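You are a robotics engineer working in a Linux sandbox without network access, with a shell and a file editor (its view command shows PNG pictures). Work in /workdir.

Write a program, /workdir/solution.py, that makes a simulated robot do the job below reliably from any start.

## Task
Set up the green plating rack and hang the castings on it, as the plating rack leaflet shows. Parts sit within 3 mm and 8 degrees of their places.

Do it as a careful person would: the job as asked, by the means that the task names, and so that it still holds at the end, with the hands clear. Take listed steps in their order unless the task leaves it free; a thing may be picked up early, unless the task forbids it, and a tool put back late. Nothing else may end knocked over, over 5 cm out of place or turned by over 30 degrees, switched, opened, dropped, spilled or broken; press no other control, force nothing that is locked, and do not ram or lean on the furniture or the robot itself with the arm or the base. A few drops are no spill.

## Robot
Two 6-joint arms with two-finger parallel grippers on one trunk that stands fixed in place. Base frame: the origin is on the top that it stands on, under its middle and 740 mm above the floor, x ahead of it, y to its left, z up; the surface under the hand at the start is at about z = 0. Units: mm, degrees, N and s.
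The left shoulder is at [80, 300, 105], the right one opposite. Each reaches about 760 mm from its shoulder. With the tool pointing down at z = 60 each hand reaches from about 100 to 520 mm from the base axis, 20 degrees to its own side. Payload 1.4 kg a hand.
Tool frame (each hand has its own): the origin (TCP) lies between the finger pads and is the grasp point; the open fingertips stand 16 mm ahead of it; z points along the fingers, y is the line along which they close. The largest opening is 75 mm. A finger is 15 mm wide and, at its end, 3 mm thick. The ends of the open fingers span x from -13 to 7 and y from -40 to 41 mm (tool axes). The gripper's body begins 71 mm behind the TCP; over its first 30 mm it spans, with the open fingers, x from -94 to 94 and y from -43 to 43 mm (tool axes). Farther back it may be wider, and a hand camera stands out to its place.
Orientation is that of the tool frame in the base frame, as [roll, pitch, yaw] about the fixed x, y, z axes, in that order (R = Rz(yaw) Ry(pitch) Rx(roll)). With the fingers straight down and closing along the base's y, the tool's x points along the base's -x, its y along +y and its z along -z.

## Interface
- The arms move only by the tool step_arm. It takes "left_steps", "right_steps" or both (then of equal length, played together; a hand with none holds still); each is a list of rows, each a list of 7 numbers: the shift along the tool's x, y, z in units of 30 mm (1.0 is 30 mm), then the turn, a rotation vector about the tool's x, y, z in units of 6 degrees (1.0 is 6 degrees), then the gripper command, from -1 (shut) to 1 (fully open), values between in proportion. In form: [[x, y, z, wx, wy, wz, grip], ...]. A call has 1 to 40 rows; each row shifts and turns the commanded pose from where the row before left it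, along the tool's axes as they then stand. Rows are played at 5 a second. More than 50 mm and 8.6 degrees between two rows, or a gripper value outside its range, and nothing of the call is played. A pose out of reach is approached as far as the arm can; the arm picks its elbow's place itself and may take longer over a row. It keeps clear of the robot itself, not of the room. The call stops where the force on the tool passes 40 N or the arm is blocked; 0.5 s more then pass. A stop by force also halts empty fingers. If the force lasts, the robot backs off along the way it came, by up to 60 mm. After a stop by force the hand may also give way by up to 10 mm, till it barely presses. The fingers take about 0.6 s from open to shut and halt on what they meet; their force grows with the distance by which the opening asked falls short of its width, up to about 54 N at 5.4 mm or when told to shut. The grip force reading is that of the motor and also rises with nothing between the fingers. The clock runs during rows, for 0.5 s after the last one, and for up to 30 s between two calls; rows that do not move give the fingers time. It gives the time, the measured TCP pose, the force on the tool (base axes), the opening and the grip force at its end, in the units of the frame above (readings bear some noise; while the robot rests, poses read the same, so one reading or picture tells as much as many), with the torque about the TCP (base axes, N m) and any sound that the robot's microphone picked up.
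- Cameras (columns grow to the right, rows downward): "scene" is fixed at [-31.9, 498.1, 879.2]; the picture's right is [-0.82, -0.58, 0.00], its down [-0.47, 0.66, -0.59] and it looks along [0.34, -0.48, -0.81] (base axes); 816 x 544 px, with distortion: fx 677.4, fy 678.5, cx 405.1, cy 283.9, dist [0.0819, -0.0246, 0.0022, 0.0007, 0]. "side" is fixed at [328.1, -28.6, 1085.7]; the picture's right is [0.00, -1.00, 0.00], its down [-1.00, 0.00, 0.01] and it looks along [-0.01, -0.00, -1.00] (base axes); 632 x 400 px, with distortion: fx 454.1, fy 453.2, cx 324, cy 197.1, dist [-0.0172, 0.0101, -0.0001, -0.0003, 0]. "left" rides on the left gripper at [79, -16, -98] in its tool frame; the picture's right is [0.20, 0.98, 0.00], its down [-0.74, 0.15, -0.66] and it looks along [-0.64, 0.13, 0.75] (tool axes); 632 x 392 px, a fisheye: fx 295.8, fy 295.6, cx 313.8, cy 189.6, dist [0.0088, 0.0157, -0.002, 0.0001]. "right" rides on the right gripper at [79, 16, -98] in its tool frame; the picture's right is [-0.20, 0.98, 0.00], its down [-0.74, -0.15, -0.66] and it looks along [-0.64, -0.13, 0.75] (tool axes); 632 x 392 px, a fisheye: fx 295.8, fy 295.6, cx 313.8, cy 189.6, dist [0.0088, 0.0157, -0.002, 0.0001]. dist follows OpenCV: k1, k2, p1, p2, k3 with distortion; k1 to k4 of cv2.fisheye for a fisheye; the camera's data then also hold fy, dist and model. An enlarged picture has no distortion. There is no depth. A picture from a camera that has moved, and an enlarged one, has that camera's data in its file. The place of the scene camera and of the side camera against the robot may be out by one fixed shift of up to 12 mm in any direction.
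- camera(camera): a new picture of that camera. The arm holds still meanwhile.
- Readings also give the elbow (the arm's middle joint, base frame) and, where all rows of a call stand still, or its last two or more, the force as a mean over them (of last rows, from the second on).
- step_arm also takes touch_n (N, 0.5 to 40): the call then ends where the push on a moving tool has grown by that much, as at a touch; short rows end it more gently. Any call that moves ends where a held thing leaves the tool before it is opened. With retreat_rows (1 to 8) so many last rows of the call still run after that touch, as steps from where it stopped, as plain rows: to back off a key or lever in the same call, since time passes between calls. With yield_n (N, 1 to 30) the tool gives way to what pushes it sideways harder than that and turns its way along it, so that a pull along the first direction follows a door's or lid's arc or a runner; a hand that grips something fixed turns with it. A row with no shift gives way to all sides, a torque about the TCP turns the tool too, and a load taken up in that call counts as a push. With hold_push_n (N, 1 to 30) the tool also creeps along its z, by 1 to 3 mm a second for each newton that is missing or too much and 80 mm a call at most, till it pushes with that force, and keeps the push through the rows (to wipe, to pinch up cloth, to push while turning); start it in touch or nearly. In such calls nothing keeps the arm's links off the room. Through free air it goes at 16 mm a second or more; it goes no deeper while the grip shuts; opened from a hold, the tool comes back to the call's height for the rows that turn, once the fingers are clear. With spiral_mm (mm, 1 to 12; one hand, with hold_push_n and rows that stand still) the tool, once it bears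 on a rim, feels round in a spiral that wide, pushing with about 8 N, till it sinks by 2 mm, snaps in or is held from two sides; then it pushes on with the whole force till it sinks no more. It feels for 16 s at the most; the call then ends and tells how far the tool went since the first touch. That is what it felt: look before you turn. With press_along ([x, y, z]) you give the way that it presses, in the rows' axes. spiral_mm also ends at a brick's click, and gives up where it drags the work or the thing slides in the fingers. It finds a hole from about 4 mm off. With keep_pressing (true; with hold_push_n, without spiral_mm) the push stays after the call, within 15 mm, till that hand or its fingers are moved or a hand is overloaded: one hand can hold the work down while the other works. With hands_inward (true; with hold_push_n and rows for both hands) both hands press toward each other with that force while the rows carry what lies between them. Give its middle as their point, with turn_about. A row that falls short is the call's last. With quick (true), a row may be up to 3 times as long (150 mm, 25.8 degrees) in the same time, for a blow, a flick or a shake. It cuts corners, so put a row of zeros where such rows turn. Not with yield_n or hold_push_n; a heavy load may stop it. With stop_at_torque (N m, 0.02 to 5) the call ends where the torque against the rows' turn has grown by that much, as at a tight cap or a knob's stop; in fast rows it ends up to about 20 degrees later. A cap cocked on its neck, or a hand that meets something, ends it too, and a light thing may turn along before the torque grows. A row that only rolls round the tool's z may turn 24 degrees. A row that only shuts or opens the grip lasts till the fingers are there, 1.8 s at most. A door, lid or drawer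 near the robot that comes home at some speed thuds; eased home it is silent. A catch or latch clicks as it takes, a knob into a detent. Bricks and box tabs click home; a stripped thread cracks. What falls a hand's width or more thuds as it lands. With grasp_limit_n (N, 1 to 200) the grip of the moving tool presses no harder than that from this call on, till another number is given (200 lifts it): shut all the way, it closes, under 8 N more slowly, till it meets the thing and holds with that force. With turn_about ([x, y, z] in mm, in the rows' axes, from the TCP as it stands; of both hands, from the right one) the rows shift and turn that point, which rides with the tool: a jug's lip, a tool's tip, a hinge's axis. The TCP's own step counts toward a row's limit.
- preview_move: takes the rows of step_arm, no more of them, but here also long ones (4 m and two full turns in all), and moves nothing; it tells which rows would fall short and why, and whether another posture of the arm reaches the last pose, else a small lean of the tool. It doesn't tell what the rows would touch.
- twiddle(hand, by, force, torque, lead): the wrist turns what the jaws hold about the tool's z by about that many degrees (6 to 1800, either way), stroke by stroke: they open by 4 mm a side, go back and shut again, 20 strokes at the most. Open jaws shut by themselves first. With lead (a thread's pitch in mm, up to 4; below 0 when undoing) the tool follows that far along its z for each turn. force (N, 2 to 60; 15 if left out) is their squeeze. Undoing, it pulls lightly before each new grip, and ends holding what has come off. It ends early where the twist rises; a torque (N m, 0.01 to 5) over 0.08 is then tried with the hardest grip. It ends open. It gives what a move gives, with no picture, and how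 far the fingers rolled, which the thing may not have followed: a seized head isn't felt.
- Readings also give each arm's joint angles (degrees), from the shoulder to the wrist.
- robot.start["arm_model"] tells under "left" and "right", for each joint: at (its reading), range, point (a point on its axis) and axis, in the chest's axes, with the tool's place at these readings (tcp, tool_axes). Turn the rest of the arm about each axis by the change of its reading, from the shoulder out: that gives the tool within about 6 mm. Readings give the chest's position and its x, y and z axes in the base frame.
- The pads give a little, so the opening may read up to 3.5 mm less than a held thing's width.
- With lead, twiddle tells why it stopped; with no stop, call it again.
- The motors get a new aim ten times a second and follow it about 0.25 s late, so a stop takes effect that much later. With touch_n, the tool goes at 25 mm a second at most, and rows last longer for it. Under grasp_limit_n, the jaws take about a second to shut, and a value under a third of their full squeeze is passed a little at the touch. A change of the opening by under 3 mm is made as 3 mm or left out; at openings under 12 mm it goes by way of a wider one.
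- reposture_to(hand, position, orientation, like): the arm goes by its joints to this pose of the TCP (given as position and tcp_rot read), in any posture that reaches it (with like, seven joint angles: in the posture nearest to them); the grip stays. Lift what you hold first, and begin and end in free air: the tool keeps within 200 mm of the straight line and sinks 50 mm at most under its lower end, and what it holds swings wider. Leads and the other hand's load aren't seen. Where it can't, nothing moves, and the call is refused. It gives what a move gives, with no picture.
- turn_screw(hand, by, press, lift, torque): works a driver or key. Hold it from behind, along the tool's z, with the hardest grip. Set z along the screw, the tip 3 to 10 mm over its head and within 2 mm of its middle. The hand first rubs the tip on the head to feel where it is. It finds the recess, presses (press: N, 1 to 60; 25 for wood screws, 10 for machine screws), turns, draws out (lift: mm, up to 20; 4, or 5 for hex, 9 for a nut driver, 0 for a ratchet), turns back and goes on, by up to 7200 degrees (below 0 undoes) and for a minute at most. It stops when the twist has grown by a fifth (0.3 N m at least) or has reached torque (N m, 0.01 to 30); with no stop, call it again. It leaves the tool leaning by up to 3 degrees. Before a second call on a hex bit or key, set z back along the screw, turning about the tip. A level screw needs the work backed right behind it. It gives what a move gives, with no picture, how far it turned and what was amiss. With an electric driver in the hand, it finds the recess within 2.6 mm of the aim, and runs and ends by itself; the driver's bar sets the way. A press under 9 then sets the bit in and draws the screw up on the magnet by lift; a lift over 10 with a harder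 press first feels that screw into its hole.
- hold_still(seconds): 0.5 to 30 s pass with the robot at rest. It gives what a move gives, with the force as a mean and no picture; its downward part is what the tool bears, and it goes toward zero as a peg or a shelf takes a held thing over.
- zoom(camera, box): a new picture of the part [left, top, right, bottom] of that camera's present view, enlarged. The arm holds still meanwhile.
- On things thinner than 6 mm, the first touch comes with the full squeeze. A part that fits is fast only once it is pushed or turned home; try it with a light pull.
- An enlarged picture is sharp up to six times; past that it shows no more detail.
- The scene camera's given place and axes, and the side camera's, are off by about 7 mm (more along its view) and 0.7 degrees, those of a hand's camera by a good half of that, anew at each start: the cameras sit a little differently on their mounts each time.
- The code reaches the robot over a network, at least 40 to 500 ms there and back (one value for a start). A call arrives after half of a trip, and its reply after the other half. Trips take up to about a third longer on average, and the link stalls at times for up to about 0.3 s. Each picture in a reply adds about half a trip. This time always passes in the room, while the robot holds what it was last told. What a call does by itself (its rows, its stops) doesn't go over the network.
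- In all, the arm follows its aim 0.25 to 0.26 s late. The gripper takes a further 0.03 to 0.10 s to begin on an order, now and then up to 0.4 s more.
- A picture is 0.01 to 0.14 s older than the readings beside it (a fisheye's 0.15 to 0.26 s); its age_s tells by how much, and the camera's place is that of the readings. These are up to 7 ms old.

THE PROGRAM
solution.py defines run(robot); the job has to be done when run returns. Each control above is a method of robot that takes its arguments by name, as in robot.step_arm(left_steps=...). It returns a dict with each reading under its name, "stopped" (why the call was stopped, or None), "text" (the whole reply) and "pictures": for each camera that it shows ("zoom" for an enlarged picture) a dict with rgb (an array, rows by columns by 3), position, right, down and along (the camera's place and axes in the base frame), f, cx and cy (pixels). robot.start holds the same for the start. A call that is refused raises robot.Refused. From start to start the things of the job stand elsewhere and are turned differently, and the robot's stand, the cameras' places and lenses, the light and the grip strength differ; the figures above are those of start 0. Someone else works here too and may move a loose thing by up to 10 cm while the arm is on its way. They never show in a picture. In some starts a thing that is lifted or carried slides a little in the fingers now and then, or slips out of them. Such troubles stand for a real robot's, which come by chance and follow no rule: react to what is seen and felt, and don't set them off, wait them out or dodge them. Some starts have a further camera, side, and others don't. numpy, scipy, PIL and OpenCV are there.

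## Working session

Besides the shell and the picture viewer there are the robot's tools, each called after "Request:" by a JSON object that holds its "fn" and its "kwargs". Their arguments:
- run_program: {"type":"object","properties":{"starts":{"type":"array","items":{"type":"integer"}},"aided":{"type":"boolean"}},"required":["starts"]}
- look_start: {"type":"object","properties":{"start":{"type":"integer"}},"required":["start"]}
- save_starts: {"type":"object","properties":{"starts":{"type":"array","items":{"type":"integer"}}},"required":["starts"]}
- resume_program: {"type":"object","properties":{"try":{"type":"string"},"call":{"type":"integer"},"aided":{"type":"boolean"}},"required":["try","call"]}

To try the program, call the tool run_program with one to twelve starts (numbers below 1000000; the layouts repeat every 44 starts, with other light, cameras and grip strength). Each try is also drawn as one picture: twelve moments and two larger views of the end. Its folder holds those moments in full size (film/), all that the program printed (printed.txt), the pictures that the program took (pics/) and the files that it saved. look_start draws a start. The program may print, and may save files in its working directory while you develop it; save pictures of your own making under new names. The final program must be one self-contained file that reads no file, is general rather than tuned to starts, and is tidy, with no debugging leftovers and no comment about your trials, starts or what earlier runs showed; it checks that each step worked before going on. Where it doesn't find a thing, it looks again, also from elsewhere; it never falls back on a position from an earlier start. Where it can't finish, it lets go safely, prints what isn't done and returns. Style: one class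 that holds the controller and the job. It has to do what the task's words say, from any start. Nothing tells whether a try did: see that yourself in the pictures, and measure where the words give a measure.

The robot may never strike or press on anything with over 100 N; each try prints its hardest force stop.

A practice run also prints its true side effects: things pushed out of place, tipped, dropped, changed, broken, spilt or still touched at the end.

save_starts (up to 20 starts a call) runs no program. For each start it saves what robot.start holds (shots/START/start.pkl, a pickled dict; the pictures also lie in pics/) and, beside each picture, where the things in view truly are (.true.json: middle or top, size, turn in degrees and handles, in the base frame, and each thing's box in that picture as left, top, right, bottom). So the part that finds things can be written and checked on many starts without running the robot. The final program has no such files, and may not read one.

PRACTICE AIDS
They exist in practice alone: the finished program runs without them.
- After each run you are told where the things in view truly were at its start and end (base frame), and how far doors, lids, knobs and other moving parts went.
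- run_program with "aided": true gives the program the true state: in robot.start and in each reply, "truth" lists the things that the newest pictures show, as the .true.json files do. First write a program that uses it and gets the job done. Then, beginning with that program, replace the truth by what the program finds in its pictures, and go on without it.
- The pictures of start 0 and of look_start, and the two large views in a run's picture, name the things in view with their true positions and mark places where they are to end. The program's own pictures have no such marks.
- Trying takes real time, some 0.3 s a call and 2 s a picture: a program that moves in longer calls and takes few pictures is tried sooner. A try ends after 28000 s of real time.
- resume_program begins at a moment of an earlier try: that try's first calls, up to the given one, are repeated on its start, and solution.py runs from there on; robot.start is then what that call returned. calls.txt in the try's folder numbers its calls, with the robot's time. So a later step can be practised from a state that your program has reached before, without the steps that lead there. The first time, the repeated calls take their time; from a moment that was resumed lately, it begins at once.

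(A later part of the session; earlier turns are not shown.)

```bash
cd /workdir; cut -c1-250 v.py; cat > g1.py <<'E'
from ff import *
D=pickle.load(open(rundir('72.36')+'/dbg.pkl','rb'));j=job(D)
k=[i for i,m in enumerate(D['mv']) if m[0]=='fallen'][0]
for i,m in enumerate(D['mv'][k:k+30]):
    if m[0]=='drive': print(k+i,m[1],m[2].round(),len(m[4]),m[6].round(),m[7])
    else: print(k+i,m[0])
f=D['fits'][124];print(f['who'],twist(inv(j.rack.pose)@f['pose']).round(1), apply(inv(j.rack.pose)@f['pose'],[[0,-115,0],[0,115,0]]).round())
E
python3 g1.py
```

```text
"""v.py run fit-numbers... | who=NAME | view=N | map"""
from dv import *
def rundir(r):
    a=str(r).split('.');return glob.glob(f'/workdir/runs/{int(a[0]):03d}_'+('start'+a[1] if a[1:] else '*'))[0]
def load(r):
    D=pickle.load(open(rundir(r)+'/dbg.pkl','rb'))
    if 'obs' not in D: D['obs']=[o for p in sorted(glob.glob(rundir(r)+'/obs*.pkl')) for o in pickle.load(open(p,'rb'))]
    return D
def fitview(D,n):
    f=D['fits'][n];v=getview(D,f['v']);v.pose=f['cam'];return f,v,cv2.imdecode(f['hidden'],0),{**SHAPES,'cbar':CLOSE_UPS['bar']}.get(f['kind']) or (hand_shape(75.) if f['kind']=='dark' else SHAPES['frame'])
def fitim(D,n,S):
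    f,v,h,sh=fitview(D,n);return over(v,[(sh,f['pose'])],S,hidden=h,txt=f"#{n} {f['who']} {f['score']:.2f}")
def getview(D,i):
    o=D['obs'][i];return Bag(name=o['name'],rgb=cv2.imdecode(o['jpg'],1),f=o['f'],centre=o['centre'],pose=o['pose'],cache={},hidden=cv2.imdecode(o['hidden'],0),id=i)
def job(D):
    j=object.__new__(PlatingRackJob);vars(j).update(D['st']);return j
def mapim(j,z=2):
    d=j.clutter_depth;im=np.dstack([(d>0)*np.where(j.clutter_tall,200,110)+30]*3).astype(np.uint8);im=cv2.resize(im,None,fx=z,fy=z,interpolation=0)
    for t in j.things:
        for H in apply(t.pose,SHAPES[t.kind].hulls): cv2.fillConvexPoly(im,cv2.convexHull(((H[:,:2]-MAP_LOW)[:,::-1]/MAP_CELL*z).astype(np.int32)),{'green':(0,200,0),'pale':(90,60,60),'silver':(255,255,255)}.get(SHAPES[t.kind].colour,(0,140,255)))
    return im[::-1,::-1].copy()
if __name__=='__main__':
    ims=[];S=400;N=4
    for a in sys.argv[1:]:
        if a[0]=='r' and a[1].isdigit(): D=load(a[1:])
        elif a[0]=='s' and a[1:].isdigit(): S=int(a[1:]);N=1600//S
        elif a=='map': m=mapim(job(D));ims.append(cv2.resize(m,None,fx=S/800,fy=S/800,interpolation=cv2.INTER_AREA))
        elif a[0]=='v': ims.append(over(getview(D,int(a[1:])),[],S,txt=a))
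        else:
            F=[int(a)] if a.isdigit() else range(*map(int,a.split(':'))) if ':' in a else [n for n,f in enumerate(D['fits']) if a in f['who']+' '+f['kind']]
            ims+=[fitim(D,n,S) for n in F]
    show(ims,min(N,len(ims)))
def fullview(r,D,i,pxmm,T=None,cam=None):
    o=D['obs'][i];p=sorted(glob.glob(rundir(r)+'/pics/*zoom*.png'),key=lambda s:int(s.split('/')[-1].split('_')[0]))[i];rgb=cv2.imread(p)[...,::-1];v=getview(D,i);k=rgb.shape[1]/v.rgb.shape[1];J=json.load(open(p[:-4]+'.json'))
    k=min(1,pxmm*norm(T[:3,3]-cam[:3,3])/J['f']);w=mkview(dict(J,rgb=np.ascontiguousarray(rgb)),cam,k);w.hidden=cv2.resize(v.hidden,w.rgb.shape[1::-1],interpolation=0);w.name=v.name;return w
51 fallen
52 left [-45. -25. 110.  80.  -0.   0.] 1 [-30.  12. 105.  53.   7.  37.] 36.0
53 rack
54 left [-30.  12. 105.  53.   7.  37.] 1 [-31.  15. 107.  48.   8.  37.] 7.0
55 rack
56 left [-31.  15. 107.  48.   8.  37.] 1 [-31.  17. 108.  45.   7.  36.] 7.0
57 left [-31.  17. 108.  45.   7.  36.] 1 [-31.  17. 108.  45.   8.  37.] 5.0
58 left [-31.  17. 108.  45.   8.  37.] 1 [-31.  17. 108.  45.   8.  37.] 5.0
59 left [-31.  17. 108.  45.   8.  37.] 1 [-31.  17. 108.  45.   8.  37.] 5.0
60 left [-31.  17. 108.  45.   8.  37.] 1 [-32.  17. 106.  50.   8.  38.] 6.0
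61 left [-32.  17. 106.  50.   8.  38.] 1 [-32.  18. 102.  55.   8.  40.] 6.0
62 left [-32.  18. 102.  55.   8.  40.] 1 [-33.  20.  99.  60.   8.  42.] 6.0
63 left [-33.  20.  99.  60.   8.  42.] 1 [-34.  21.  95.  65.   8.  43.] 6.0
64 left [-34.  21.  95.  65.   8.  43.] 1 [-35.  22.  92.  70.   7.  45.] 6.0
65 left [-35.  22.  92.  70.   7.  45.] 1 [-35.  24.  89.  74.   7.  47.] 6.0
66 left [-35.  24.  89.  74.   7.  47.] 1 [-36.  25.  85.  79.   7.  48.] 6.0
67 left [-36.  25.  85.  79.   7.  48.] 1 [-37.  25.  86.  78.   7.  50.] 6.0
68 left [-37.  25.  86.  78.   7.  50.] 1 [-38.  25.  87.  78.   7.  52.] 6.0
69 left [-38.  25.  87.  78.   7.  52.] 1 [-39.  25.  89.  77.   7.  53.] 6.0
70 left [-39.  25.  89.  77.   7.  53.] 1 [-41.  26.  90.  76.   8.  55.] 6.0
71 right [ 15. -25. 110.  80.   0.   0.] 1 [ -5. -25. 110.  80.  -0.  -0.] 36.0
72 left [-2. 24. 81. 49. -0.  2.] 2 [-60.   5.  70.  80.   1.  -0.] 36.0
73 right [ -5. -25. 110.  80.  -0.  -0.] 1 [  0. -25. 110.  80.   0.   1.] 36.0
74 left [-60.   5.  70.  80.   1.  -0.] 1 [-26.   6.  76.  82.  14.  -6.] 36.0
75 rack
76 left [-26.   6.  76.  82.  14.  -6.] 1 [-52.  -6. 111.  59. -43.  75.] 36.0
77 rack
78 left [-52.  -6. 111.  59. -43.  75.] 1 [-60.   5.  70.  80.  -0.  -0.] 36.0
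79 right [  0. -25. 110.  80.   1.   1.] 1 [ 21. -19. 122.  46. -28. -17.] 36.0
80 rack
sight_held [-108.7    4.2   38.1   13.5  103.1    9.8] [[-117. -107.   10.]
 [-101.  116.   66.]]
```

```bash
cd /workdir; sed -n 120,128p runs/072_start36/log.txt | cut -c1-160; cut -c1-250 fake.py | head -60; cat > g1.py <<'E'
from ff import *
D=pickle.load(open(rundir('72.36')+'/dbg.pkl','rb'));j=job(D)
for t in j.things: print(t.kind,t.pose[:3,3].round(),bool(t.seat))
print(j.set_aside and [(k,p[:3,3].round(),heading(p)) for k,p in j.set_aside]);print(len(j.tries),[(t.at.round(),t.arm.name) for t in j.tries])
E
python3 g1.py
```

```text
[81 153s/142] travel left
[83 164s/150]   grip 30 30.3 
[84 166s/151]   grip 0 0.0 
[84 166s/151] DROP 0 37 [-56.  23. 143.  -3.  -4.  15.]
[84 166s/151] !! travel dropped
[84 166s/151] !! seat_part dropped
[84 166s/151] PRINT dropped 
[84 166s/151] recover
[85 168s/151]   grip 16.0 16.1 
"""fake.py start[m]... : planning-only run on a saved layout (m: co-worker moves rack/tray)"""
from v import *
import dv
OUT=[]
dv.print=lambda *a:OUT.append(' '.join(map(str,a)))
class Rb:
    class Refused(Exception): pass
class Fake(PlatingRackJob):
    def drive(s,arm,path,pace=30.,free=True): arm.q=np.clip(path[-1],LOWEST,HIGHEST);arm.opening=arm.width if arm.held else arm.grip;s.n+=1;s.carry_along()
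    def settle(s,arm,t,*a): s.drive(arm,[s.solve(arm,t)])
    def set_grip(s,arm,o): arm.grip=arm.opening=o
    def get_in_step(s,*a,**k): pass
    def holds_well(s,arm): return True
    def sight_part(s,arm,t,near,d):
        if d: t.pose=frame(*s.rng.normal(0,[1.5,1.5,0]))@t.pose
        return True
    def sight_held(s,*a): s.carry_along()
    def sight_rack(s,*a): s.carry_along()
    def lift(s,arm):
        super().lift(arm)
        if arm.held.kind in RADIUS: arm.hold=frame(*s.rng.normal(0,[1.5,0,1.5]))@arm.hold
    def sight_at_rack(s,arm,t,*a): s.carry_along();return True
    def touch_down(s,arm,t): s.glide(arm,[t]);OUT.append('via '+arm.held.kind[0]);return 0
    def survey(s): s.in_doubt=False;s.uncover(s.rack.pose)
    def review(s): s.uncover(s.rack.pose)
    def plan(s,seat):
        t=time.time();p=super().plan(seat)
        if p and p.cost>=TIGHT: OUT.append('T '+seat.kind[0])
        if time.time()-t>25: OUT.append('slow '+seat.kind[0])
        if not p and s.daring>=6: pickle.dump((vars(s)|{'robot':0},seat),open(f'/tmp/fk{s.tag}.pkl','wb'));raise KeyError(f'NOPLAN {[x is seat for x in s.seats].index(True)}')
        return p
    def hang_casting(s,arm,place):
        if arm.held.kind[0]=='l' and abs(place[1,3])>50:
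            t=place@inv(arm.hold);P=hand_shape(36.).edges;P=np.c_[apply(t,P[:,:3]),P[:,12]]
            d=next((d for d in range(8) if min(gap_to(SHAPES['frame'],np.eye(4),P+[d,0,z,0],9) for z in (1,5,10))<.5),9)
            if d<4: OUT.append(f'{arm.name[0]}{place[1,3]:.0f} roll{np.degrees(np.arcsin(t[2,1])):.0f} d{d}')
        return super().hang_casting(arm,place)
    def recover(s):
        s.bad+=1
        if s.bad>7: pickle.dump((vars(s)|{'robot':0},None),open(f'/tmp/fk{s.tag}.pkl','wb'));raise KeyError('BAD')
        super().recover()
def state(tag):
    j=object.__new__(Fake);st,seat=pickle.load(open(f'/tmp/fk{tag}.pkl','rb'));vars(j).update(st);j.robot=Rb();return j,seat
def make(tag):
    n=int(tag.rstrip('mnf'));r=Rb();r.start=pickle.load(open(f'shots/{n}/start.pkl','rb'));j=Fake(r);j.tag=tag;j.n=j.bad=0;j.rng=g=np.random.default_rng([n,*map(ord,tag)]);T={}
    for p in glob.glob(f'shots/{n}/**/*.true.json',recursive=True):
        J=json.load(open(p))
        for t in (J if isinstance(J,list) else J['things']): T[t['name'],tuple(t['centre'])]=t
    for t in T.values():
        k=next(k for k in('frame',*PARTS) if t['name'].endswith(k));P=frame(*t['centre'],rz=t['yaw']+90)
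        if k=='frame': j.errors[-3:]=*P[:2,3],heading(P);j.things.insert(0,j.rack)
        else: j.note(k,P@frame(11*(k=='bar'),ry=90*(k=='ring' and P[2,3]<6)))
    j.carry_along();m=np.mean([t.pose[:3,3] for t in j.loose('medium hoop')],0);l=np.mean([t.pose[:3,3] for t in j.loose('large hoop')],0)
    j.note('tray',frame(*m[:2],rz=np.degrees(np.arctan2(*(l-m)[1::-1]))-90)@frame(0,3.8));H=[]
    for name in j.fixed:
        p=j.lenses[name];K=np.array([[p['f'],0,p['cx']],[0,p['fy'],p['cy']],[0,0,1]]);v=mkview(dict(p,rgb=cv2.undistort(p['rgb'],K,np.array(p['dist']))));v.name=name;v.hidden=j.robot_mask(v)
        f=fit(v,SHAPES['frame'],j.rack.pose,spread([8,8,10,.6,.6,.6],inv(j.rack.pose)@v.pose),v.hidden);v.pose=j.rack.pose@inv(f.pose)@v.pose
        v.bare,v.taken,v.plain=table_and_clutter(v);v.known=v.hidden.copy();j.overviews.append(v)
    j.map_clutter()
    for v in j.overviews:
frame [408.  91.   0.] False
tray [ 374. -131.   -0.] False
bar [394.  92. 121.] True
bar [348.  94.  71.] True
medium hoop [ 314. -133.   20.] False
medium hoop [ 354. -133.   20.] False
medium hoop [ 394. -134.   20.] False
medium hoop [ 434. -136.   20.] False
large hoop [316. -77.  23.] False
large hoop [396. -79.  23.] False
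large hoop [436. -80.  23.] False
ring [ 413. -254.   12.] False
ring [224. -31.  12.] False
ring [ 486. -145.   12.] False
hook [182. 215.   6.] False
bar [438.  88. 171.] True
hook [265. 180.   6.] False
block [232.  88.  -0.] False
large hoop [358. -77.  23.] False
ring [ 211. -150.   12.] False
[('bar', array([485., 238.,   3.]), np.float64(-90.00000000000001)), ('bar', array([439., 280.,   3.]), np.float64(-90.00000000000001))]
7 [(array([361., 270.,   9.]), 'left'), (array([358., 115.,   8.]), 'left'), (array([475., 240., 105.]), 'left'), (array([375., 328.,   9.]), 'left'), (array([354., 402.,   9.]), 'left'), (array([486., 242.,   3.]), 'left'), (array([439., 280.,   3.]), 'left')]
```

View /workdir/runs/072_start36/film/06_219s.png

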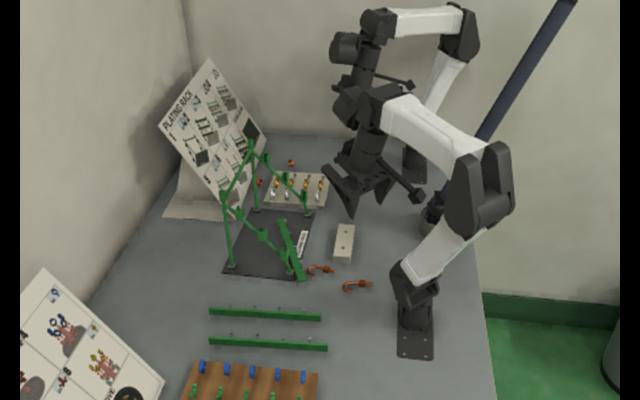

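```bash
cd /workdir; cat > g1.py <<'E'
from ff import *
import fake
D=pickle.load(open(rundir('72.36')+'/dbg.pkl','rb'));j=job(D)
class F(fake.Fake):
    def route(s,arm,goal,margin,*a):
        t=time.time();p=super().route(arm,goal,margin,*a);print('route',arm.name,goal.round(),margin,p and np.round(p).tolist(),'%.1f'%(time.time()-t));return p
    def drive(s,arm,path,*a,**k):
        if arm.held:
            o=s.robot_balls([s.other(arm)])
            for a_,b_ in zip([arm.q]+list(path),path):
                n=2+int((norm((a_-b_)*REACH)+25)/18);g=[s.gaps_at(arm,q,o,False) for q in np.linspace(a_,b_,(n-1)*4+1)]
                print(' leg',n,[round(x.min()) for x in g])
            raise SystemExit
        super().drive(arm,path,*a,**k)
j.__class__=F;j.robot=fake.Rb();j.n=0;j.rng=np.random.default_rng(0)
bars=[t for t in j.things if t.kind=='bar']
for s in j.seats: s.thing=None
for t in bars: t.seat=None
bars[0].pose=frame(375,328,9,rz=90);bars[1].pose=frame(354,402,9,rz=90);bars[2].pose=D['fits'][124]['pose']
a=j.arms[0];a.q=D['mv'][70][6];a.held=bars[2];a.hold=inv(j.tool_pose(a))@bars[2].pose;a.width=18;a.opening=17;a.grip=0;a.bumps=[]
a.came_by=[D['mv'][52][2],D['mv'][52][4][0]]
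g=[g for g in [bar_grasp(-90,0,14,0,1,0,15)]][0];a.first_hold=inv(g.pose)
j.arms[1].q=D['mv'][71][2];j.tries=j.tries[:2];j.busy=a
j.open_table[map_cells(apply(j.set_aside[0][1],SHAPES['bar'].balls[:,:3]))]=True
print(j.gaps_at(a,a.q,j.robot_balls([j.arms[1]]),False).round())
j.set_down(a,j.free_places(a.held))
E
python3 g1.py; sed -n 1,194p src/p1.py | grep -n "def gap_to" -A22; grep -n "def link_balls" -A12 src/p1.py
```

```text
[ 7. 16. 16. 16. 12. 16. 16. 16. 16. 16. 16. 16. 16. 16. 16. 16. 16. 16. 16. 16. 16. 16. 16. 16. 16.]
route left [-3. 28. 85. 53. -3. -1.] 13 None 1.0
route left [-3. 28. 85. 53. -3. -1.] 9 None 1.1
route right [ -5. -25. 110.  80.   0.   0.] 13 [[-5.0, -25.0, 110.0, 80.0, 0.0, 0.0]] 0.1
route left [-3. 28. 85. 53. -3. -1.] 9 None 1.1
route left [-3. 28. 85. 53. -3. -1.] 1 None 1.3
185:def gap_to(shape, pose, balls, enough):
186-    """The least distance from the balls to a shape, or `enough` where it is more."""
187-    points = (balls[:, :3] - pose[:3, 3]) @ pose[:3, :3]
188-    near = box_distance(points - shape.middle, shape.half) - balls[:, 3] < enough + shape.half.max() / 5
189-    if not near.any():
190-        return enough
191-    local = points[near] @ shape.box_poses[:, :3, :3].transpose(0, 2, 1) + shape.box_poses[:, None, :3, 3]
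192-    sizes = shape.box_sizes[:, None]
193-    return min(enough, (box_distance(local, sizes[..., :3]) - sizes[..., 3] - balls[near, 3]).min())
194-
166:def link_balls(frames):
167-    """Balls that cover an arm from its foot to its wrist, and the motor that stands out there."""
168-    at = frames[:, :3, 3]
169-    spine = [at[0] * [1, 1, .4], at[1], at[2], apply(frames[2], [-60, 0, 50]), at[3], at[4]]
170-    return np.array([[*(a + (b - a) * k), 50] for a, b in zip(spine, spine[1:])
171-                     for k in np.linspace(0, 1, 2 + int(norm(b - a) / 45))]
172-                    + [[*apply(frames[4], [-out, 0, 0]), 43] for out in (42, 68)])
173-
174-
175-def box_distance(points, half):
176-    outside = abs(points) - half
177-    return norm(np.maximum(outside, 0), axis=-1) + np.minimum(outside.max(-1), 0)
178-Traceback (most recent call last):
  File "/workdir/g1.py", line 26, in <module>
    j.set_down(a,j.free_places(a.held))
    ~~~~~~~~~~^^^^^^^^^^^^^^^^^^^^^^^^^
  File "/tmp/all.py", line 2216, in set_down
    self.travel(arm, self.solve(arm, frame(z=25 / len(swing)) @ swing[0]))
    ~~~~~~~~~~~^^^^^^^^^^^^^^^^^^^^^^^^^^^^^^^^^^^^^^^^^^^^^^^^^^^^^^^^^^^
  File "/tmp/all.py", line 1236, in travel
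    raise Setback(f'no clear way for the {arm.name} arm')
dv.Setback: no clear way for the left arm
```

```bash
cd /workdir; cat > g2.py <<'E'
exec(open('g1.py').read().replace("j.set_down(a,j.free_places(a.held))",""))
goal=np.array([-3.,28,85,53,-3,-1]);o=j.robot_balls([j.arms[1]])
N=['table','wall','clut','others']+[t.kind[:5] for t in j.things]+['body']
def sh(q):
    g=j.gaps_at(a,q,o,False);print(np.round(q),(j.tool_pose(a,q))[:3,3].round(),'lee %.0f'%leeway(q),[(N[i],round(g[i])) for i in np.where(g<12)[0]])
for e in (a.q,goal):
    for d in ([0,0],[7,0],[15,0],[28,0],[28,-10],[28,18]): sh(e+[0,-d[0],d[1],0,0,0])
    for r in (0,25): sh(np.r_[e[0],PARKED[1:4]-[0,r,0],e[4:]])
print()
for q in np.linspace(a.q+[0,-28,-10,0,0,0],goal+[0,-28,-10,0,0,0],8): sh(q)
E
python3 g2.py
```

```text
[ 7. 16. 16. 16. 12. 16. 16. 16. 16. 16. 16. 16. 16. 16. 16. 16. 16. 16. 16. 16. 16. 16. 16. 16. 16.]
[-41.  26.  90.  76.   8.  55.] [303. 102.  54.] lee 12 [('table', 7), ('frame', 12)]
[-41.  19.  90.  76.   8.  55.] [306.  99.  90.] lee 12 []
[-41.  11.  90.  76.   8.  55.] [306. 100. 132.] lee 12 []
[-41.  -2.  90.  76.   8.  55.] [295. 109. 198.] lee 12 []
[-41.  -2.  80.  76.   8.  55.] [314.  92. 251.] lee 12 []
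[-41.  -2. 108.  76.   8.  55.] [245. 153. 115.] lee 12 []
[-41. -25. 110.  80.   8.  55.] [213. 180. 185.] lee 8 []
[-41. -25.  85.  80.   8.  55.] [244. 153. 320.] lee 8 []
[-3. 28. 85. 53. -3. -1.] [480. 278.  56.] lee 35 []
[-3. 21. 85. 53. -3. -1.] [483. 278. 104.] lee 35 []
[-3. 13. 85. 53. -3. -1.] [479. 278. 160.] lee 35 []
[-3.  0. 85. 53. -3. -1.] [456. 279. 248.] lee 35 []
[-3.  0. 75. 53. -3. -1.] [472. 278. 315.] lee 35 []
[ -3.   0. 103.  53.  -3.  -1.] [401. 282. 138.] lee 35 []
[ -3. -25. 110.  80.  -3.  -1.] [239. 292. 183.] lee 8 []
[ -3. -25.  85.  80.  -3.  -1.] [282. 290. 311.] lee 8 []

[-41.  -2.  80.  76.   8.  55.] [314.  92. 251.] lee 12 []
[-35.  -2.  80.  73.   6.  47.] [342. 111. 258.] lee 15 []
[-30.  -2.  79.  69.   5.  39.] [368. 132. 265.] lee 19 []
[-25.  -1.  78.  66.   3.  31.] [393. 156. 273.] lee 22 []
[-19.  -1.  77.  63.   2.  23.] [416. 182. 282.] lee 25 []
[-14.  -1.  77.  60.   0.  15.] [437. 212. 291.] lee 28 []
[-8. -0. 76. 56. -1.  7.] [456. 244. 302.] lee 32 []
[-3.  0. 75. 53. -3. -1.] [472. 278. 315.] lee 35 []
```

```bash
cd /workdir; cat ed.py; cat > e1.py <<'E'
from ed import rep, span
rep("""            if all(map(has_room, rng.permutation(np.linspace(nodes[a], nodes[b], 2 + int(lengths[a, b] / 18))[1:-1]))):
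""","""            leg = np.linspace(nodes[a], nodes[b], 2 + int(lengths[a, b] / min(18, 7 + margin)))
            if all(map(has_room, rng.permutation(leg[1:-1]))):
""")
rep("for _ in range(250):","for _ in range(1200):")
E
python3 e1.py; python3 g1.py 2>&1 | cut -c1-400
```

```text
import glob
def rep(a,b,n=1):
    hit=[f for f in glob.glob('/workdir/src/*') if a in open(f).read()]
    assert len(hit)==1,(len(hit),a[:70]);s=open(hit[0]).read();assert n==0 or s.count(a)==n,(s.count(a),a[:70]);open(hit[0],'w').write(s.replace(a,b))
def span(a,z,b):
    hit=[f for f in glob.glob('/workdir/src/p*') if a in open(f).read()];assert len(hit)==1,(len(hit),a[:70])
    s=open(hit[0]).read();assert s.count(a)==1,a;i=s.index(a);j=s.index(z,i+1) if z else len(s);open(hit[0],'w').write(s[:i]+b+s[j:])
[ 7. 16. 16. 16. 12. 16. 16. 16. 16. 16. 16. 16. 16. 16. 16. 16. 16. 16. 16. 16. 16. 16. 16. 16. 16.]
route left [-3. 28. 85. 53. -3. -1.] 13 [[-41.0, 11.0, 80.0, 76.0, 8.0, 55.0], [-3.0, 0.0, 75.0, 53.0, -3.0, -1.0], [-3.0, 28.0, 85.0, 53.0, -3.0, -1.0]] 1.4
 leg 10 [7, 11, 15, 16, 16, 16, 16, 16, 16, 16, 16, 16, 16, 16, 16, 16, 16, 15, 15, 16, 16, 16, 16, 16, 16, 16, 16, 16, 16, 16, 16, 16, 16, 16, 16, 16, 16]
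 leg 21 [16, 16, 16, 16, 16, 16, 16, 16, 16, 16, 16, 16, 16, 16, 16, 16, 16, 16, 16, 16, 16, 16, 16, 16, 16, 16, 16, 16, 16, 16, 16, 16, 16, 16, 16, 16, 16, 16, 16, 16, 16, 16, 16, 16, 16, 16, 16, 16, 16, 16, 16, 16, 16, 16, 16, 16, 16, 16, 16, 16, 16, 16, 16, 16, 16, 16, 16, 16, 16, 16, 16, 16, 16, 16, 16, 16, 16, 16, 16, 16, 16]
 leg 14 [16, 16, 16, 16, 16, 16, 16, 16, 16, 16, 16, 16, 16, 16, 16, 16, 16, 16, 16, 16, 16, 16, 16, 16, 16, 16, 16, 16, 16, 16, 16, 16, 16, 16, 16, 16, 16, 16, 16, 16, 16, 16, 16, 16, 16, 16, 16, 16, 16, 16, 16, 16, 16]
```

```bash
cd /workdir; for s in 16 10; do echo == $s; grep -n "FALLEN\|SALV\|PRINT\|MOVED\|  gl \|grip 0\|DROP" runs/072_start$s/log.txt | cut -c1-170; done
```

```text
== 16
103:[66 154s/108]   grip 0 5.1 
147:[93 214s/153]   grip 0 5.4 
164:[110 251s/179]   grip 0 5.1 
207:[135 307s/226]   grip 0 5.4 
224:[152 352s/259]   grip 0 5.4 
229:[157 365s/270]   grip 0 0.0 
230:[157 365s/270] DROP 2 30 [  4.  -2. 195.   0.  -0.  -3.]
233:[157 365s/270] PRINT dropped 
284:[187 435s/338]   FALLEN [   1.  105.  130.    1. -125.  129.] prongs [-0.7 -0.   0.7] top [-0.7  0.  -0.7]
285:[187 435s/353]   SALV left ('-130', 0, -1, 4, 15) 7 13.8
294:[196 479s/373]   grip 0 5.4 
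297:[196 479s/373] PRINT the fingers missed the bar 
347:[226 550s/433]   FALLEN [   1.  111.  130.    1. -119.  130.] prongs [-0.7 -0.   0.7] top [-0.7  0.  -0.7]
348:[226 550s/447]   SALV right ('-130', 52, 1, -4, 15) 7 17.1
358:[237 599s/471]   grip 0 5.4 
361:[237 599s/471] PRINT the fingers missed the bar 
472:[286 675s/556] PRINT no bar can be taken 
== 10
107:[69 129s/110]   grip 0 5.3 
151:[95 181s/155]   grip 0 5.3 
194:[120 231s/200]   grip 0 5.3 
211:[137 273s/232]   grip 0 5.4 
216:[143 290s/247]   grip 0 0.0 
217:[143 290s/247] DROP 2 23 [ 22.  -0. 204.   0.   0.   0.]
220:[143 290s/247] PRINT dropped 
275:[176 348s/307]   FALLEN [   1. -114.  129.    1.  116.  129.] prongs [ 0.7  0.  -0.7] top [-0.7  0.  -0.7]
276:[176 348s/340]   SALV left ('130', 0, 1, 4, 15) 10 17.0
286:[184 391s/360] PRINT something is in the way to the bar 
340:[215 446s/415]   FALLEN [   1. -114.  129.    1.  116.  129.] prongs [ 0.7  0.  -0.7] top [-0.7  0.  -0.7]
341:[215 446s/438]   SALV right ('50', 52, -1, 4, 15) 13 25.6
351:[224 497s/462]   grip 0 16.8 
353:[225 499s/465]    gl [-2.1 -1.1  1.2  0.4  0.1  0.6] 16.8 [1.8, 5.5, -4.3]
354:[226 502s/468]    gl [-5.7  1.3  5.4  0.  -1.5  1.2] 16.8 [6.4, 8.6, -5.8]
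355:[227 503s/471] !! RACK MOVED [349.0, 63.0, 108.0] -91.0 0
356:[227 503s/471]    gl [-7.4  2.6  8.  -0.2 -2.   1.4] 16.8 [11.9, 12.4, -5.9]
357:[228 507s/477]    gl [ 1.7 -2.1 -2.   0.3 -0.1 -0.2] 16.8 [-3.3, -6.5, 2.4]
361:[230 511s/481] PRINT the fallen bar catches on the rack 
415:[261 568s/540]   FALLEN [   1. -113.  131.    1.  117.  131.] prongs [ 0.7  0.  -0.8] top [-0.8  0.  -0.7]
416:[261 568s/552]   SALV left ('130', 52, 1, 4, 15) 13 19.9
427:[270 607s/569] PRINT something is in the way to the bar 
481:[301 661s/621]   FALLEN [   1. -113.  129.    1.  117.  129.] prongs [ 0.7  0.  -0.7] top [-0.7  0.  -0.7]
482:[301 661s/635]   SALV right ('180', 102, -1, -4, 90) 13 24.0
492:[312 713s/662]   grip 0 13.4 
495:[312 713s/662] PRINT the fingers missed the bar 
550:[345 774s/716]   FALLEN [   1. -114.  129.    1.  116.  129.] prongs [ 0.7  0.  -0.7] top [-0.7  0.  -0.7]
551:[345 774s/733]   SALV left ('50', 0, 1, -4, 15) 8 29.0
563:[355 824s/756]   grip 0 17.0 
565:[356 827s/759]    gl [ 1.4 -0.1  0.9 -0.3  0.8  0.4] 17.0 [-0.3, -0.6, -4.2]
566:[357 829s/762]    gl [ 3.2 -2.8 -0.7  0.1  0.7  0.3] 16.8 [-0.8, 0.6, -5.2]
567:[358 831s/765]    gl [ 0.3 -5.1 -0.   0.6  0.   0.5] 16.8 [1.3, 1.1, -5.3]
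568:[359 833s/767]    gl [ 2.1 -5.7  0.5  0.8  0.1  0.8] 16.8 [1.0, 1.2, -5.9]
569:[360 835s/770]    gl [ 3.1 -6.2  1.2  0.7  0.7  0.7] 16.8 [1.9, 0.4, -6.1]
570:[361 837s/772]    gl [-0.1 -0.9  0.3 -0.1  0.2 -0.1] 16.8 [1.5, 0.6, -4.8]
571:[362 840s/773]    gl [ 0.4  0.6  0.1 -0.2 -0.1 -0.5] 16.8 [1.5, 0.5, -4.0]
572:[363 842s/775]    gl [ 0.   1.1  0.1 -0.5 -0.1 -0.6] 16.8 [-1.0, 4.7, -1.7]
586:[367 858s/790]    gl [-4.1  0.4 -0.9  0.  -0.3 -0.3] 16.8 [0.0, -1.3, 4.5]
588:[368 860s/792]    gl [-7.5  0.7 -1.  -0.1 -1.1 -0.2] 16.7 [-0.2, 0.1, 4.9]
644:[402 915s/843]   FALLEN [  -7. -106.  135.   13.   84.    8.] prongs [-0.  -0.6 -0.8] top [-1.   0.1 -0. ]
645:[402 915s/878]   SALV left ('90', -102, 1, 0, 0) 30 17.0
654:[411 971s/900]   grip 0 17.2 
656:[412 974s/903]    gl [ 0.4 -0.7  0.1  0.4  0.4 -0.2] 17.2 [2.9, -4.1, 1.3]
657:[413 976s/904]    gl [-0.9  0.2  0.3  0.2 -0.   0.3] 17.2 [3.9, -3.6, 0.2]
658:[414 978s/906]    gl [-0.8  0.   0.2  0.1  0.1  0. ] 17.2 [2.9, -3.7, 1.9]
659:[415 981s/908]    gl [-0.6  0.8 -0.5  0.1 -0.   0.2] 17.2 [3.7, -2.8, 0.8]
660:[416 983s/909]    gl [-0.5 -0.3  0.4  0.  -0.   0.1] 17.2 [3.0, -3.0, 2.5]
661:[417 985s/911]    gl [-0.2  1.   0.3  0.1  0.1 -0.1] 17.2 [3.2, -2.6, 1.7]
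662:[418 988s/913]    gl [ 0.1  0.5  0.  -0.  -0.1  0. ] 17.2 [-5.0, 1.6, -4.0]
663:[419 990s/914]    gl [-0.3  0.1  0.1  0.1  0.   0.2] 17.2 [-4.6, 1.8, -4.0]
664:[420 992s/915]    gl [-0.7 -0.  -0.2 -0.2  0.   0.1] 17.2 [-4.2, 1.5, -4.6]
665:[421 995s/917]    gl [-0.5 -0.3  0.2  0.1  0.  -0.1] 17.2 [-4.1, 1.1, -4.4]
666:[422 997s/918]    gl [-0.1  0.7 -0.6 -0.2 -0.2  0.2] 17.2 [-4.5, 1.6, -4.4]
667:[423 999s/920]    gl [ 0.1  0.4  0.3  0.2  0.1 -0. ] 17.2 [-5.6, 1.4, -5.3]
668:[424 1002s/921]    gl [ 0.8  1.   0.7  0.2 -0.1 -0.2] 17.2 [6.2, -0.8, 2.7]
669:[425 1004s/923]    gl [ 0.6  0.5  0.1  0.   0.  -0. ] 17.2 [5.4, -1.3, 2.6]
670:[426 1006s/924]    gl [-0.3  0.3  0.8  0.1 -0.1 -0.3] 17.2 [5.5, -1.5, 0.7]
671:[427 1008s/925]    gl [-0.   0.8  0.4  0.1 -0.1 -0.2] 17.2 [5.0, -1.1, 2.2]
672:[428 1010s/927]    gl [ 1.3  0.6  1.4  0.2  0.2 -0.3] 17.2 [3.7, -0.6, 1.7]
673:[429 1013s/928]    gl [ 0.4  0.8  0.5  0.1 -0.1  0.1] 17.2 [3.2, -1.2, 1.9]
674:[430 1015s/930]    gl [-0.4  1.4  0.7 -0.1 -0.1  0.1] 17.2 [4.4, -2.1, 3.1]
675:[431 1017s/932]    gl [ 0.1  1.4  0.6 -0.   0.   0. ] 17.2 [4.0, -2.6, 1.8]
676:[432 1019s/933]    gl [-0.5  1.2  0.7  0.2  0.   0.2] 17.2 [3.0, -1.7, 1.6]
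677:[433 1022s/935]    gl [0.5 1.2 1.7 0.  0.  0.1] 17.2 [2.1, -1.1, 2.2]
678:[434 1024s/936]    gl [-0.1  1.   1.1  0.1  0.1  0.1] 17.2 [1.8, -2.0, 2.0]
679:[435 1026s/938]    gl [ 0.4  0.9  1.1 -0.  -0.3  0.1] 17.2 [2.8, -1.5, 2.4]
680:[436 1028s/939]    gl [-0.2 -0.3  1.   0.   0.   0.2] 17.2 [1.7, -1.0, 1.4]
681:[437 1030s/941]    gl [-0.6  1.2  0.4 -0.2 -0.1  0.1] 17.2 [2.0, -1.9, 2.7]
682:[438 1033s/942]    gl [ 0.4  0.4  0.6 -0.2 -0.1 -0.1] 17.2 [1.5, -2.5, 2.7]
683:[439 1035s/943]    gl [-0.2  1.1  0.7 -0.   0.1 -0.2] 17.2 [1.0, -2.2, 1.8]
684:[440 1037s/945]    gl [ 0.9  0.2 -0.4  0.1  0.1  0.1] 17.2 [1.1, -1.6, 1.6]
685:[441 1040s/946]    gl [-0.7  1.   0.6 -0.1 -0.1 -0. ] 17.2 [1.2, -0.4, 1.9]
690:[446 1058s/960]    gl [-0.8 -0.5 -0.1 -0.2  0.1 -0.2] 17.2 [0.0, -0.5, 0.1]
692:[447 1062s/962]    gl [-0.4 -2.9 -2.2  0.6 -0.1  0.4] 17.2 [3.5, -4.0, -0.7]
710:[460 1096s/982] PRINT a bar is not in its seat 
784:[501 1180s/1040]   grip 0 17.2 
```

```bash
cd /workdir; sed -n 361,475p runs/072_start16/log.txt | grep -v "identify\|\] *rack \[\|travel" | cut -c1-150 | head -50; python3 - <<'E'
from ff import *
D=pickle.load(open(rundir('72.16')+'/dbg.pkl','rb'));j=job(D)
for t in D['truth']:
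    if t['name'].endswith('bar'): print(apply(inv(j.rack.pose),t['centre']).round(),t.get('yaw'),t.get('tilt'))
E
grep -n "def views_all_round" -A75 src/p4.py
```

```text
[237 599s/471] PRINT the fingers missed the bar 
[237 599s/471] recover
[238 601s/473]   grip 27.64552563426084 27.3 
[239 604s/476] survey
[244 621s/486]   fit#175 check_rack frame v107scene sc 0.95 n528 [-0.25  1.28  0.    0.01 -0.01  0.06]
[244 621s/486]   fit#176 check_rack frame v108side sc 0.92 n514 [-1.13  1.69 -0.07 -0.01 -0.01  0.08]
[244 621s/486] find_fallen_bar
[247 633s/492]   fit#177 sight_rack green v109left sc 0.90 n506 [-0.33  0.27 -0.89  0.07  0.09 -0.06]
[249 641s/497]   fit#178 sight_rack green v110left sc 0.88 n622 [ 0.16 -0.74  0.47 -0.07 -0.02  0.01]
[253 659s/507]   fit#179 sight_rack green v111right sc 0.90 n640 [-1.2   0.47 -0.87 -0.03  0.13  0.09]
[255 666s/512]   fit#180 sight_rack green v112right sc 0.90 n744 [-0.75  0.47  0.23  0.09  0.11 -0.12]
[257 675s/517]   fit#181 gauged_view green v113scene sc 0.94 n750 [-0.79  1.47  0.3  -0.   -0.08  0.19]
[258 675s/517]   fit#182 gauged_view green v114side sc 0.94 n731 [-1.19  1.14 -0.25 -0.06  0.18  0.11]
[259 675s/520]   fit#183 find_tray tray v115scene sc 0.92 n197 [ 348.2 -203.7   -0.2   -2. ]
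[259 675s/520]   fit#184 find_tray medium hoop v115scene sc 0.78 n128 [-0.45  0.37 -0.22 -0.    0.02 -0.02]
[259 675s/520]   fit#185 find_tray medium hoop v115scene sc 0.80 n123 [-0.45  0.41 -0.24  0.    0.01 -0.02]
[259 675s/520]   fit#186 find_tray medium hoop v115scene sc 0.75 n130 [-0.44  0.38 -0.24  0.    0.01 -0.02]
[259 675s/520]   fit#187 find_tray medium hoop v115scene sc 0.76 n127 [-0.4   0.37 -0.24  0.    0.01 -0.02]
[259 675s/520]   fit#188 find_tray large hoop v115scene sc 0.60 n174 [-0.43  0.49 -0.18  0.    0.01 -0.03]
[259 675s/520]   fit#189 find_tray large hoop v115scene sc 0.63 n177 [-0.42  0.63 -0.14  0.    0.03 -0.03]
[259 675s/520]   fit#190 find_tray large hoop v115scene sc 0.61 n135 [-0.36  0.41 -0.17 -0.    0.02 -0.02]
[259 675s/520]   fit#191 find_tray large hoop v115scene sc 0.61 n127 [-0.12  0.27 -0.06  0.    0.01 -0.01]
[260 675s/521]   fit#192 find_block block v116scene sc 1.00 n118 [230.3  34.8  -0.   88.1]
[268 675s/532]   fit#211 find_block block v124side sc 0.99 n118 [230.5  34.4   0.   88. ]
[270 675s/534] plan bar
[270 675s/534] survey
[272 675s/536]   fit#220 check_rack frame v127scene sc 0.95 n529 [-0.15  1.22  0.01  0.   -0.01  0.11]
[272 675s/536]   fit#221 check_rack frame v128side sc 0.91 n514 [-1.06  1.6  -0.07 -0.   -0.01  0.12]
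[273 675s/537]   fit#222 find_tray tray v129scene sc 0.92 n197 [ 348.3 -203.8   -0.2   -2. ]
[273 675s/537]   fit#223 find_tray medium hoop v129scene sc 0.78 n127 [-0.48  0.41 -0.23 -0.    0.02 -0.02]
[273 675s/537]   fit#224 find_tray medium hoop v129scene sc 0.77 n125 [-0.48  0.42 -0.25  0.    0.01 -0.02]
[273 675s/537]   fit#225 find_tray medium hoop v129scene sc 0.74 n131 [-0.45  0.39 -0.24 -0.    0.01 -0.02]
[273 675s/537]   fit#226 find_tray medium hoop v129scene sc 0.78 n126 [-0.41  0.39 -0.24 -0.    0.01 -0.02]
[273 675s/537]   fit#227 find_tray large hoop v129scene sc 0.61 n173 [-0.46  0.48 -0.15  0.    0.01 -0.03]
[273 675s/537]   fit#228 find_tray large hoop v129scene sc 0.59 n175 [-0.42  0.66 -0.17 -0.    0.03 -0.03]
[273 675s/537]   fit#229 find_tray large hoop v129scene sc 0.58 n130 [-0.32  0.35 -0.15  0.    0.01 -0.02]
[273 675s/537]   fit#230 find_tray large hoop v129scene sc 0.64 n128 [-0.09  0.24 -0.05  0.    0.01 -0.  ]
[274 675s/538]   fit#231 find_block block v130scene sc 1.00 n118 [230.3  34.8  -0.   88.1]
[282 675s/550]   fit#250 find_block block v138side sc 0.99 n118 [230.4  34.4   0.   88. ]
[284 675s/552] plan bar
[284 675s/552] plan bar
[284 675s/552] plan bar
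[284 675s/553] review
[285 675s/555]   fit#259 gauged_view green v141scene sc 0.94 n708 [-0.81  1.47  0.31 -0.   -0.07  0.19]
[286 675s/555]   fit#260 gauged_view green v142side sc 0.97 n665 [-1.14  1.16 -0.43 -0.07  0.18  0.12]
[286 675s/556]   REVIEW bar [-0.   0.8  0.2] 1 yaw 0 s0.97 TRUE [-0.1  1.  -0.1  0.   0. ]
[286 675s/556]   REVIEW bar [-0.8  0.2  0.3] 1 yaw -0 s0.92 TRUE [-0.1  1.  -0.1  0.   2. ]
[286 675s/556] PRINT no bar can be taken 
[286 675s/556] recover
[286 675s/556] review
[-77.  10.  71.] -90.0 0
[-32.  12. 121.] -90.0 2
[-13.   8. 137.] -90.0 42
249:    def views_all_round(self):
250-        """Views of the rack from the fixed cameras and from two places with each hand, all measured against it."""
251-        sightings = []
252-
253-        def look_from(arm, q):
254-            self.travel(arm, q, 75)
255-            sightings.append((self.sight_rack(arm), self.rack.pose))
256-
257-        for arm in self.arms:
258-            for q in self.viewpoints(arm)[:2]:
259-                self.attempt(look_from, arm, q)
260-            self.uncover(self.rack.pose)
261-        sightings += [(view, self.rack.pose) for name in self.fixed if (view := self.gauged_view(name))]
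262-        for view, rack in sightings:
263-            view.pose = self.rack.pose @ inv(rack) @ view.pose
264-        return [view for view, _ in sightings]
265-
266-    # ------------------------------------------------------------ finding the loose parts
267-
268-    def loose(self, kind):
269-        return [thing for thing in self.things if thing.kind == kind and not thing.seat]
270-
271-    def seated(self, kind):
272-        return [thing for thing in self.things if thing.kind == kind and thing.seat]
273-
274-    def missing(self, kind):
275-        return sum(seat.kind == kind for seat in self.seats) - sum(thing.kind == kind for thing in self.things)
276-
277-    def is_wanted(self, kind, pose):
278-        """Whether a part seen there would be a new one, at a place that the hands have not found empty twice."""
279-        return (self.missing(kind) > 0 and all(norm((thing.pose - pose)[:3, 3]) > 15 for thing in self.loose(kind))
280-                and sum(norm(place - pose[:3, 3]) < 10 for place in self.empty_places) < 2)
281-
282-    def note(self, kind, pose):
283-        self.things.append(Bag(kind=kind, pose=pose, seat=None, on_rack=None, lead=1.))
284-
285-    def note_seated(self, thing):
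286-        self.things += [thing] * (not thing.seat.thing)
287-        thing.seat.thing = thing
288-
289-    def forget(self, thing):
290-        self.things = [other for other in self.things if other is not thing]
291-        self.in_doubt = True
292-        self.bar_lost |= thing.kind == 'bar'
293-        if thing.seat:
294-            thing.seat.thing = None
295-
296-    def top_under(self, point):
297-        """The height of the tray, the block, the rack's plate or the table at a point."""
298-        tops = [(thing.pose, SHAPES[thing.kind].half * [1, 1, 2]) for thing in self.loose('tray') + self.loose('block')]
299-        return next((size[2] for pose, size in tops + [(self.rack.pose, PLATE)]
300-                     if (abs(apply(inv(pose), point)) < size)[:2].all()), 0.)
301-
302-    def identify(self, view, kind, blob):
303-        """The pose in which a part of this kind explains a patch best."""
304-        shape, hidden, top = SHAPES[kind], self.masked(view), self.top_under(blob.middle)
305-        pixel = project(view, blob.middle)
306-        for block in self.loose('block'):
307-            (point, camera), half = apply(inv(block.pose), [blob.middle, view.pose[:3, 3]]), SHAPES['block'].half
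308-            if (point - np.clip(point, -half, half))[:2] @ (camera - point)[:2] < 0:  # it lies behind the block
309-                hidden |= grown(paint(view, SHAPES['block'].hulls, block.pose), 2)
310-
311-        def on_patch(pose):
312-            middle = apply(pose, shape.edges[:, :3].mean(0))
313-            return frame(*(ground(view, pixel, middle[2]) - middle)) @ pose
314-
315-        if kind == 'hook':
316-            poses = [frame(z=top, rz=yaw) @ rest for rest in resting(kind) for yaw in range(0, 360, 15)]
317-        elif kind in RADIUS:
318-            upright, flat = resting(kind)
319-            poses = [frame(z=min(top, 5), rz=yaw) @ upright for yaw in range(0, 180, 15)] + [frame(z=top) @ flat]
320-        else:  # a bar's body looks much the same however it lies, so its prongs have to tell
321-            spare, fits = max(0, 231 - blob.length) / 2, []
322-            for (number, rest), turn in itertools.product(enumerate(resting(kind)), (90, -90)):
323-                centred = on_patch(frame(z=top, rz=blob.heading + turn) @ rest)
324-                poses = [centred @ frame(y=shift) for shift in {0, -spare, spare}]
```

```bash
cd /workdir; grep -n "def joint_fit" -A75 src/p2.py; grep -n "def survey" -A62 src/p4.py; grep -n "def forget" -A14 src/p4.py
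```

```text
190:def joint_fit(views, masks, shape, guess, cov, reaches=(5, 4, 3, 3)):
191-    """Fits a shape's pose to one view after another."""
192-    known, hits, count = Bag(pose=guess, cov=cov), 0, 0
193-    for view, hidden in zip(views, masks):
194-        found = fit(view, shape, known.pose, known.cov, hidden, reaches, known.pose)
195-        known = found if found.count > 25 and found.score > GOOD_SCORE[shape.colour] else known
196-        hits, count = hits + found.score * found.count, count + found.count
197-    return Bag(pose=known.pose, score=hits / (count + 10), count=count)
198-
199-
200-def likeliest(fits, colour, margin=.12):
201-    """The first of these fits unless it lacks that margin and a later one is clearly better; None if none is good."""
202-    best = Bag(score=-1.)
203-    for found in fits:
204-        if found.score > best.score + .12 or found.score > GOOD_SCORE[colour] > best.score:
205-            best = found
206-        if best.score > GOOD_SCORE[colour] + margin:
207-            break
208-    return best if best.score > GOOD_SCORE[colour] else None
209-
210-
211-def support(view, shape, pose, hidden):
212-    """How strongly the picture shows a shape's outline just where it is."""
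213-    points, at, normals = outline(view, shape, pose, hidden)
214-    if len(at) < 8:
215-        return 0.
216-    near = at[:, None] + np.arange(-1.5, 1.6)[:, None] * normals[:, None]
217-    return np.clip(edge_response(view, shape, points, near, normals).max(1), 0, 2).mean()
218-
219-
220-def stands_out(view, shape, pose, hidden):
221-    """Whether a shape has more of its colour than what is around it.  A silver outline alone also fits a hole."""
222-    body = paint(view, shape.hulls, pose)
223-    inside, around = (tint(view, shape.colour)[mask > hidden] for mask in (body, grown(body, 7) - grown(body, 2)))
224-    return min(len(inside), len(around)) > 10 and np.percentile(inside, 70) - np.percentile(around, 70) > .05
225-
226-
227-def changes(view, before):
228-    """The pixels that differ from an earlier view by more than a shadow; their `marks` are the same four points."""
229-    new, warp = tint(view, 'pale'), cv2.getPerspectiveTransform(before.marks, view.marks)
230-    old = cv2.warpPerspective(tint(before, 'pale'), warp, new.shape[::-1], borderMode=cv2.BORDER_REPLICATE)
231-    shift = cv2.phaseCorrelate(*(image - cv2.blur(image, (9, 9)) for image in (old, new)))[0]
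232-    change = new - ndimage.shift(old, np.clip(shift[::-1], -2, 2), order=1, mode='nearest')
233-    return (change > .08) | (change < -.3)
234-
235-
236-def filled(view, shape, pose, hidden, pixel_mask):
237-    """How much more of a mask lies within a shape's outline than around it."""
238-    body = paint(view, shape.hulls, pose)
239-    inside, around = (pixel_mask[mask > hidden] for mask in (body, grown(body, 7) - grown(body, 2)))
240-    return (inside.sum() + 30) / (len(inside) + 60) - around.sum() / (len(around) + 60)
241-
242-
243-def bar_ends_show(view, pose, hidden):
244-    """Whether the green goes as far as a bar's ends and no farther.  Its outline also fits one prong along."""
245-    body = grown(paint(view, SHAPES['bar'].hulls, pose), 4)
246-    for middle in (-136, -92, 92, 136):
247-        within = abs(middle) < 100
248-        at = project(view, apply(pose, np.mgrid[0:1, middle - 13:middle + 14:2, -6:7:6].reshape(3, -1).T))[None]
249-        green = sample(tint(view, 'green'), at)[sample(hidden if within else hidden | body, at, 1) == 0]
250-        if len(green) > 11 and (np.percentile(green, 75 if within else 50) > .1) != within:
251-            return False
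252-    return True
253-
254-
255-def prong_tips_show(view, pose, hidden):
256-    """From -1 to 1: whether the prongs' tips are grey where they stand in front of a bar's green face."""
257-    if apply(inv(pose), view.pose[:3, 3])[0] > -25:
258-        return 0.
259-    face = paint(view, [CORNERS * [0, 114, 8] - [3, 0, 0]], pose)
260-    tips = paint(view, [CORNERS * [0, 1.5, 1.7] + [-25, y, -6.2] for y in PRONGS], pose) > hidden
261-    return np.sign(.08 - tint(view, 'green')[tips & (face > 0)]).sum() / (tips.sum() + 10)
262-
263-
264-def by_prong_tips(view, pose, hidden):
265-    """A bar's pose, shifted or turned end for end if its prongs' tips show clearly better so."""
493:    def survey(self):
494-        """Looks afresh, from one stance of the arms after another, until every loose part is known."""
495-        self.things = [thing for thing in self.things if thing.seat or thing.kind not in PARTS]
496-        self.overviews, self.in_doubt, self.fallen = [], False, None
497-        hands = [arm.name for arm in self.arms]
498-        stances = [(None, self.fixed), ((-45, 45), [*self.fixed, *hands]), ((0, 0), [*hands, *self.fixed]),
499-                   ((-75, 75), hands), ((40, -40), [*hands, *self.fixed]), ((75, 0), self.fixed)]
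500-        for number, (swings, names) in enumerate(stances):
501-            if swings:
502-                for arm, swing in zip(self.arms, swings):
503-                    self.attempt(self.park, arm, swing)
504-            else:
505-                self.uncover(self.rack.pose)
506-            wides = {name: [self.overview(name)] for name in names if name in self.fixed}
507-            if not swings:
508-                self.check_rack()
509-                if self.bar_lost:
510-                    self.find_fallen_bar()
511-            for name in names:
512-                for wide in wides.get(name) or self.wide_views(name):
513-                    self.find_parts(wide)
514-                    if not any(self.missing(kind) for kind in PARTS) and (self.loose('block') or number > 1):
515-                        self.map_clutter()
516-                        return
517-        self.empty_places, self.searched_all = [], True
518-
519-    def raise_arm(self, arm):
520-        self.get_in_step(arm)
521-        self.sight_fingers(arm)
522-        self.drive(arm, [arm.q + [0, -22, 0, 0, 0, 0], PARKED - [0, 0, 15, 0, 0, 0], PARKED])
523-
524-    def get_ready(self):
525-        """Finds the rack, and calibrates the arms and the cameras on it."""
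526-        for name in self.fixed:
527-            self.overview(name)
528-        self.map_walls()
529-        self.find_rack()
530-        self.things = [self.rack]
531-        for arm in self.arms:
532-            self.calibrate_arm(arm)
533-        self.map_clutter()
534-        self.uncover(self.rack.pose)
535-        for name in self.fixed:
536-            if view := self.gauged_view(name):
537-                self.fixed[name] = view.pose
538-
289:    def forget(self, thing):
290-        self.things = [other for other in self.things if other is not thing]
291-        self.in_doubt = True
292-        self.bar_lost |= thing.kind == 'bar'
293-        if thing.seat:
294-            thing.seat.thing = None
295-
296-    def top_under(self, point):
297-        """The height of the tray, the block, the rack's plate or the table at a point."""
298-        tops = [(thing.pose, SHAPES[thing.kind].half * [1, 1, 2]) for thing in self.loose('tray') + self.loose('block')]
299-        return next((size[2] for pose, size in tops + [(self.rack.pose, PLATE)]
300-                     if (abs(apply(inv(pose), point)) < size)[:2].all()), 0.)
301-
302-    def identify(self, view, kind, blob):
303-        """The pose in which a part of this kind explains a patch best."""
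```

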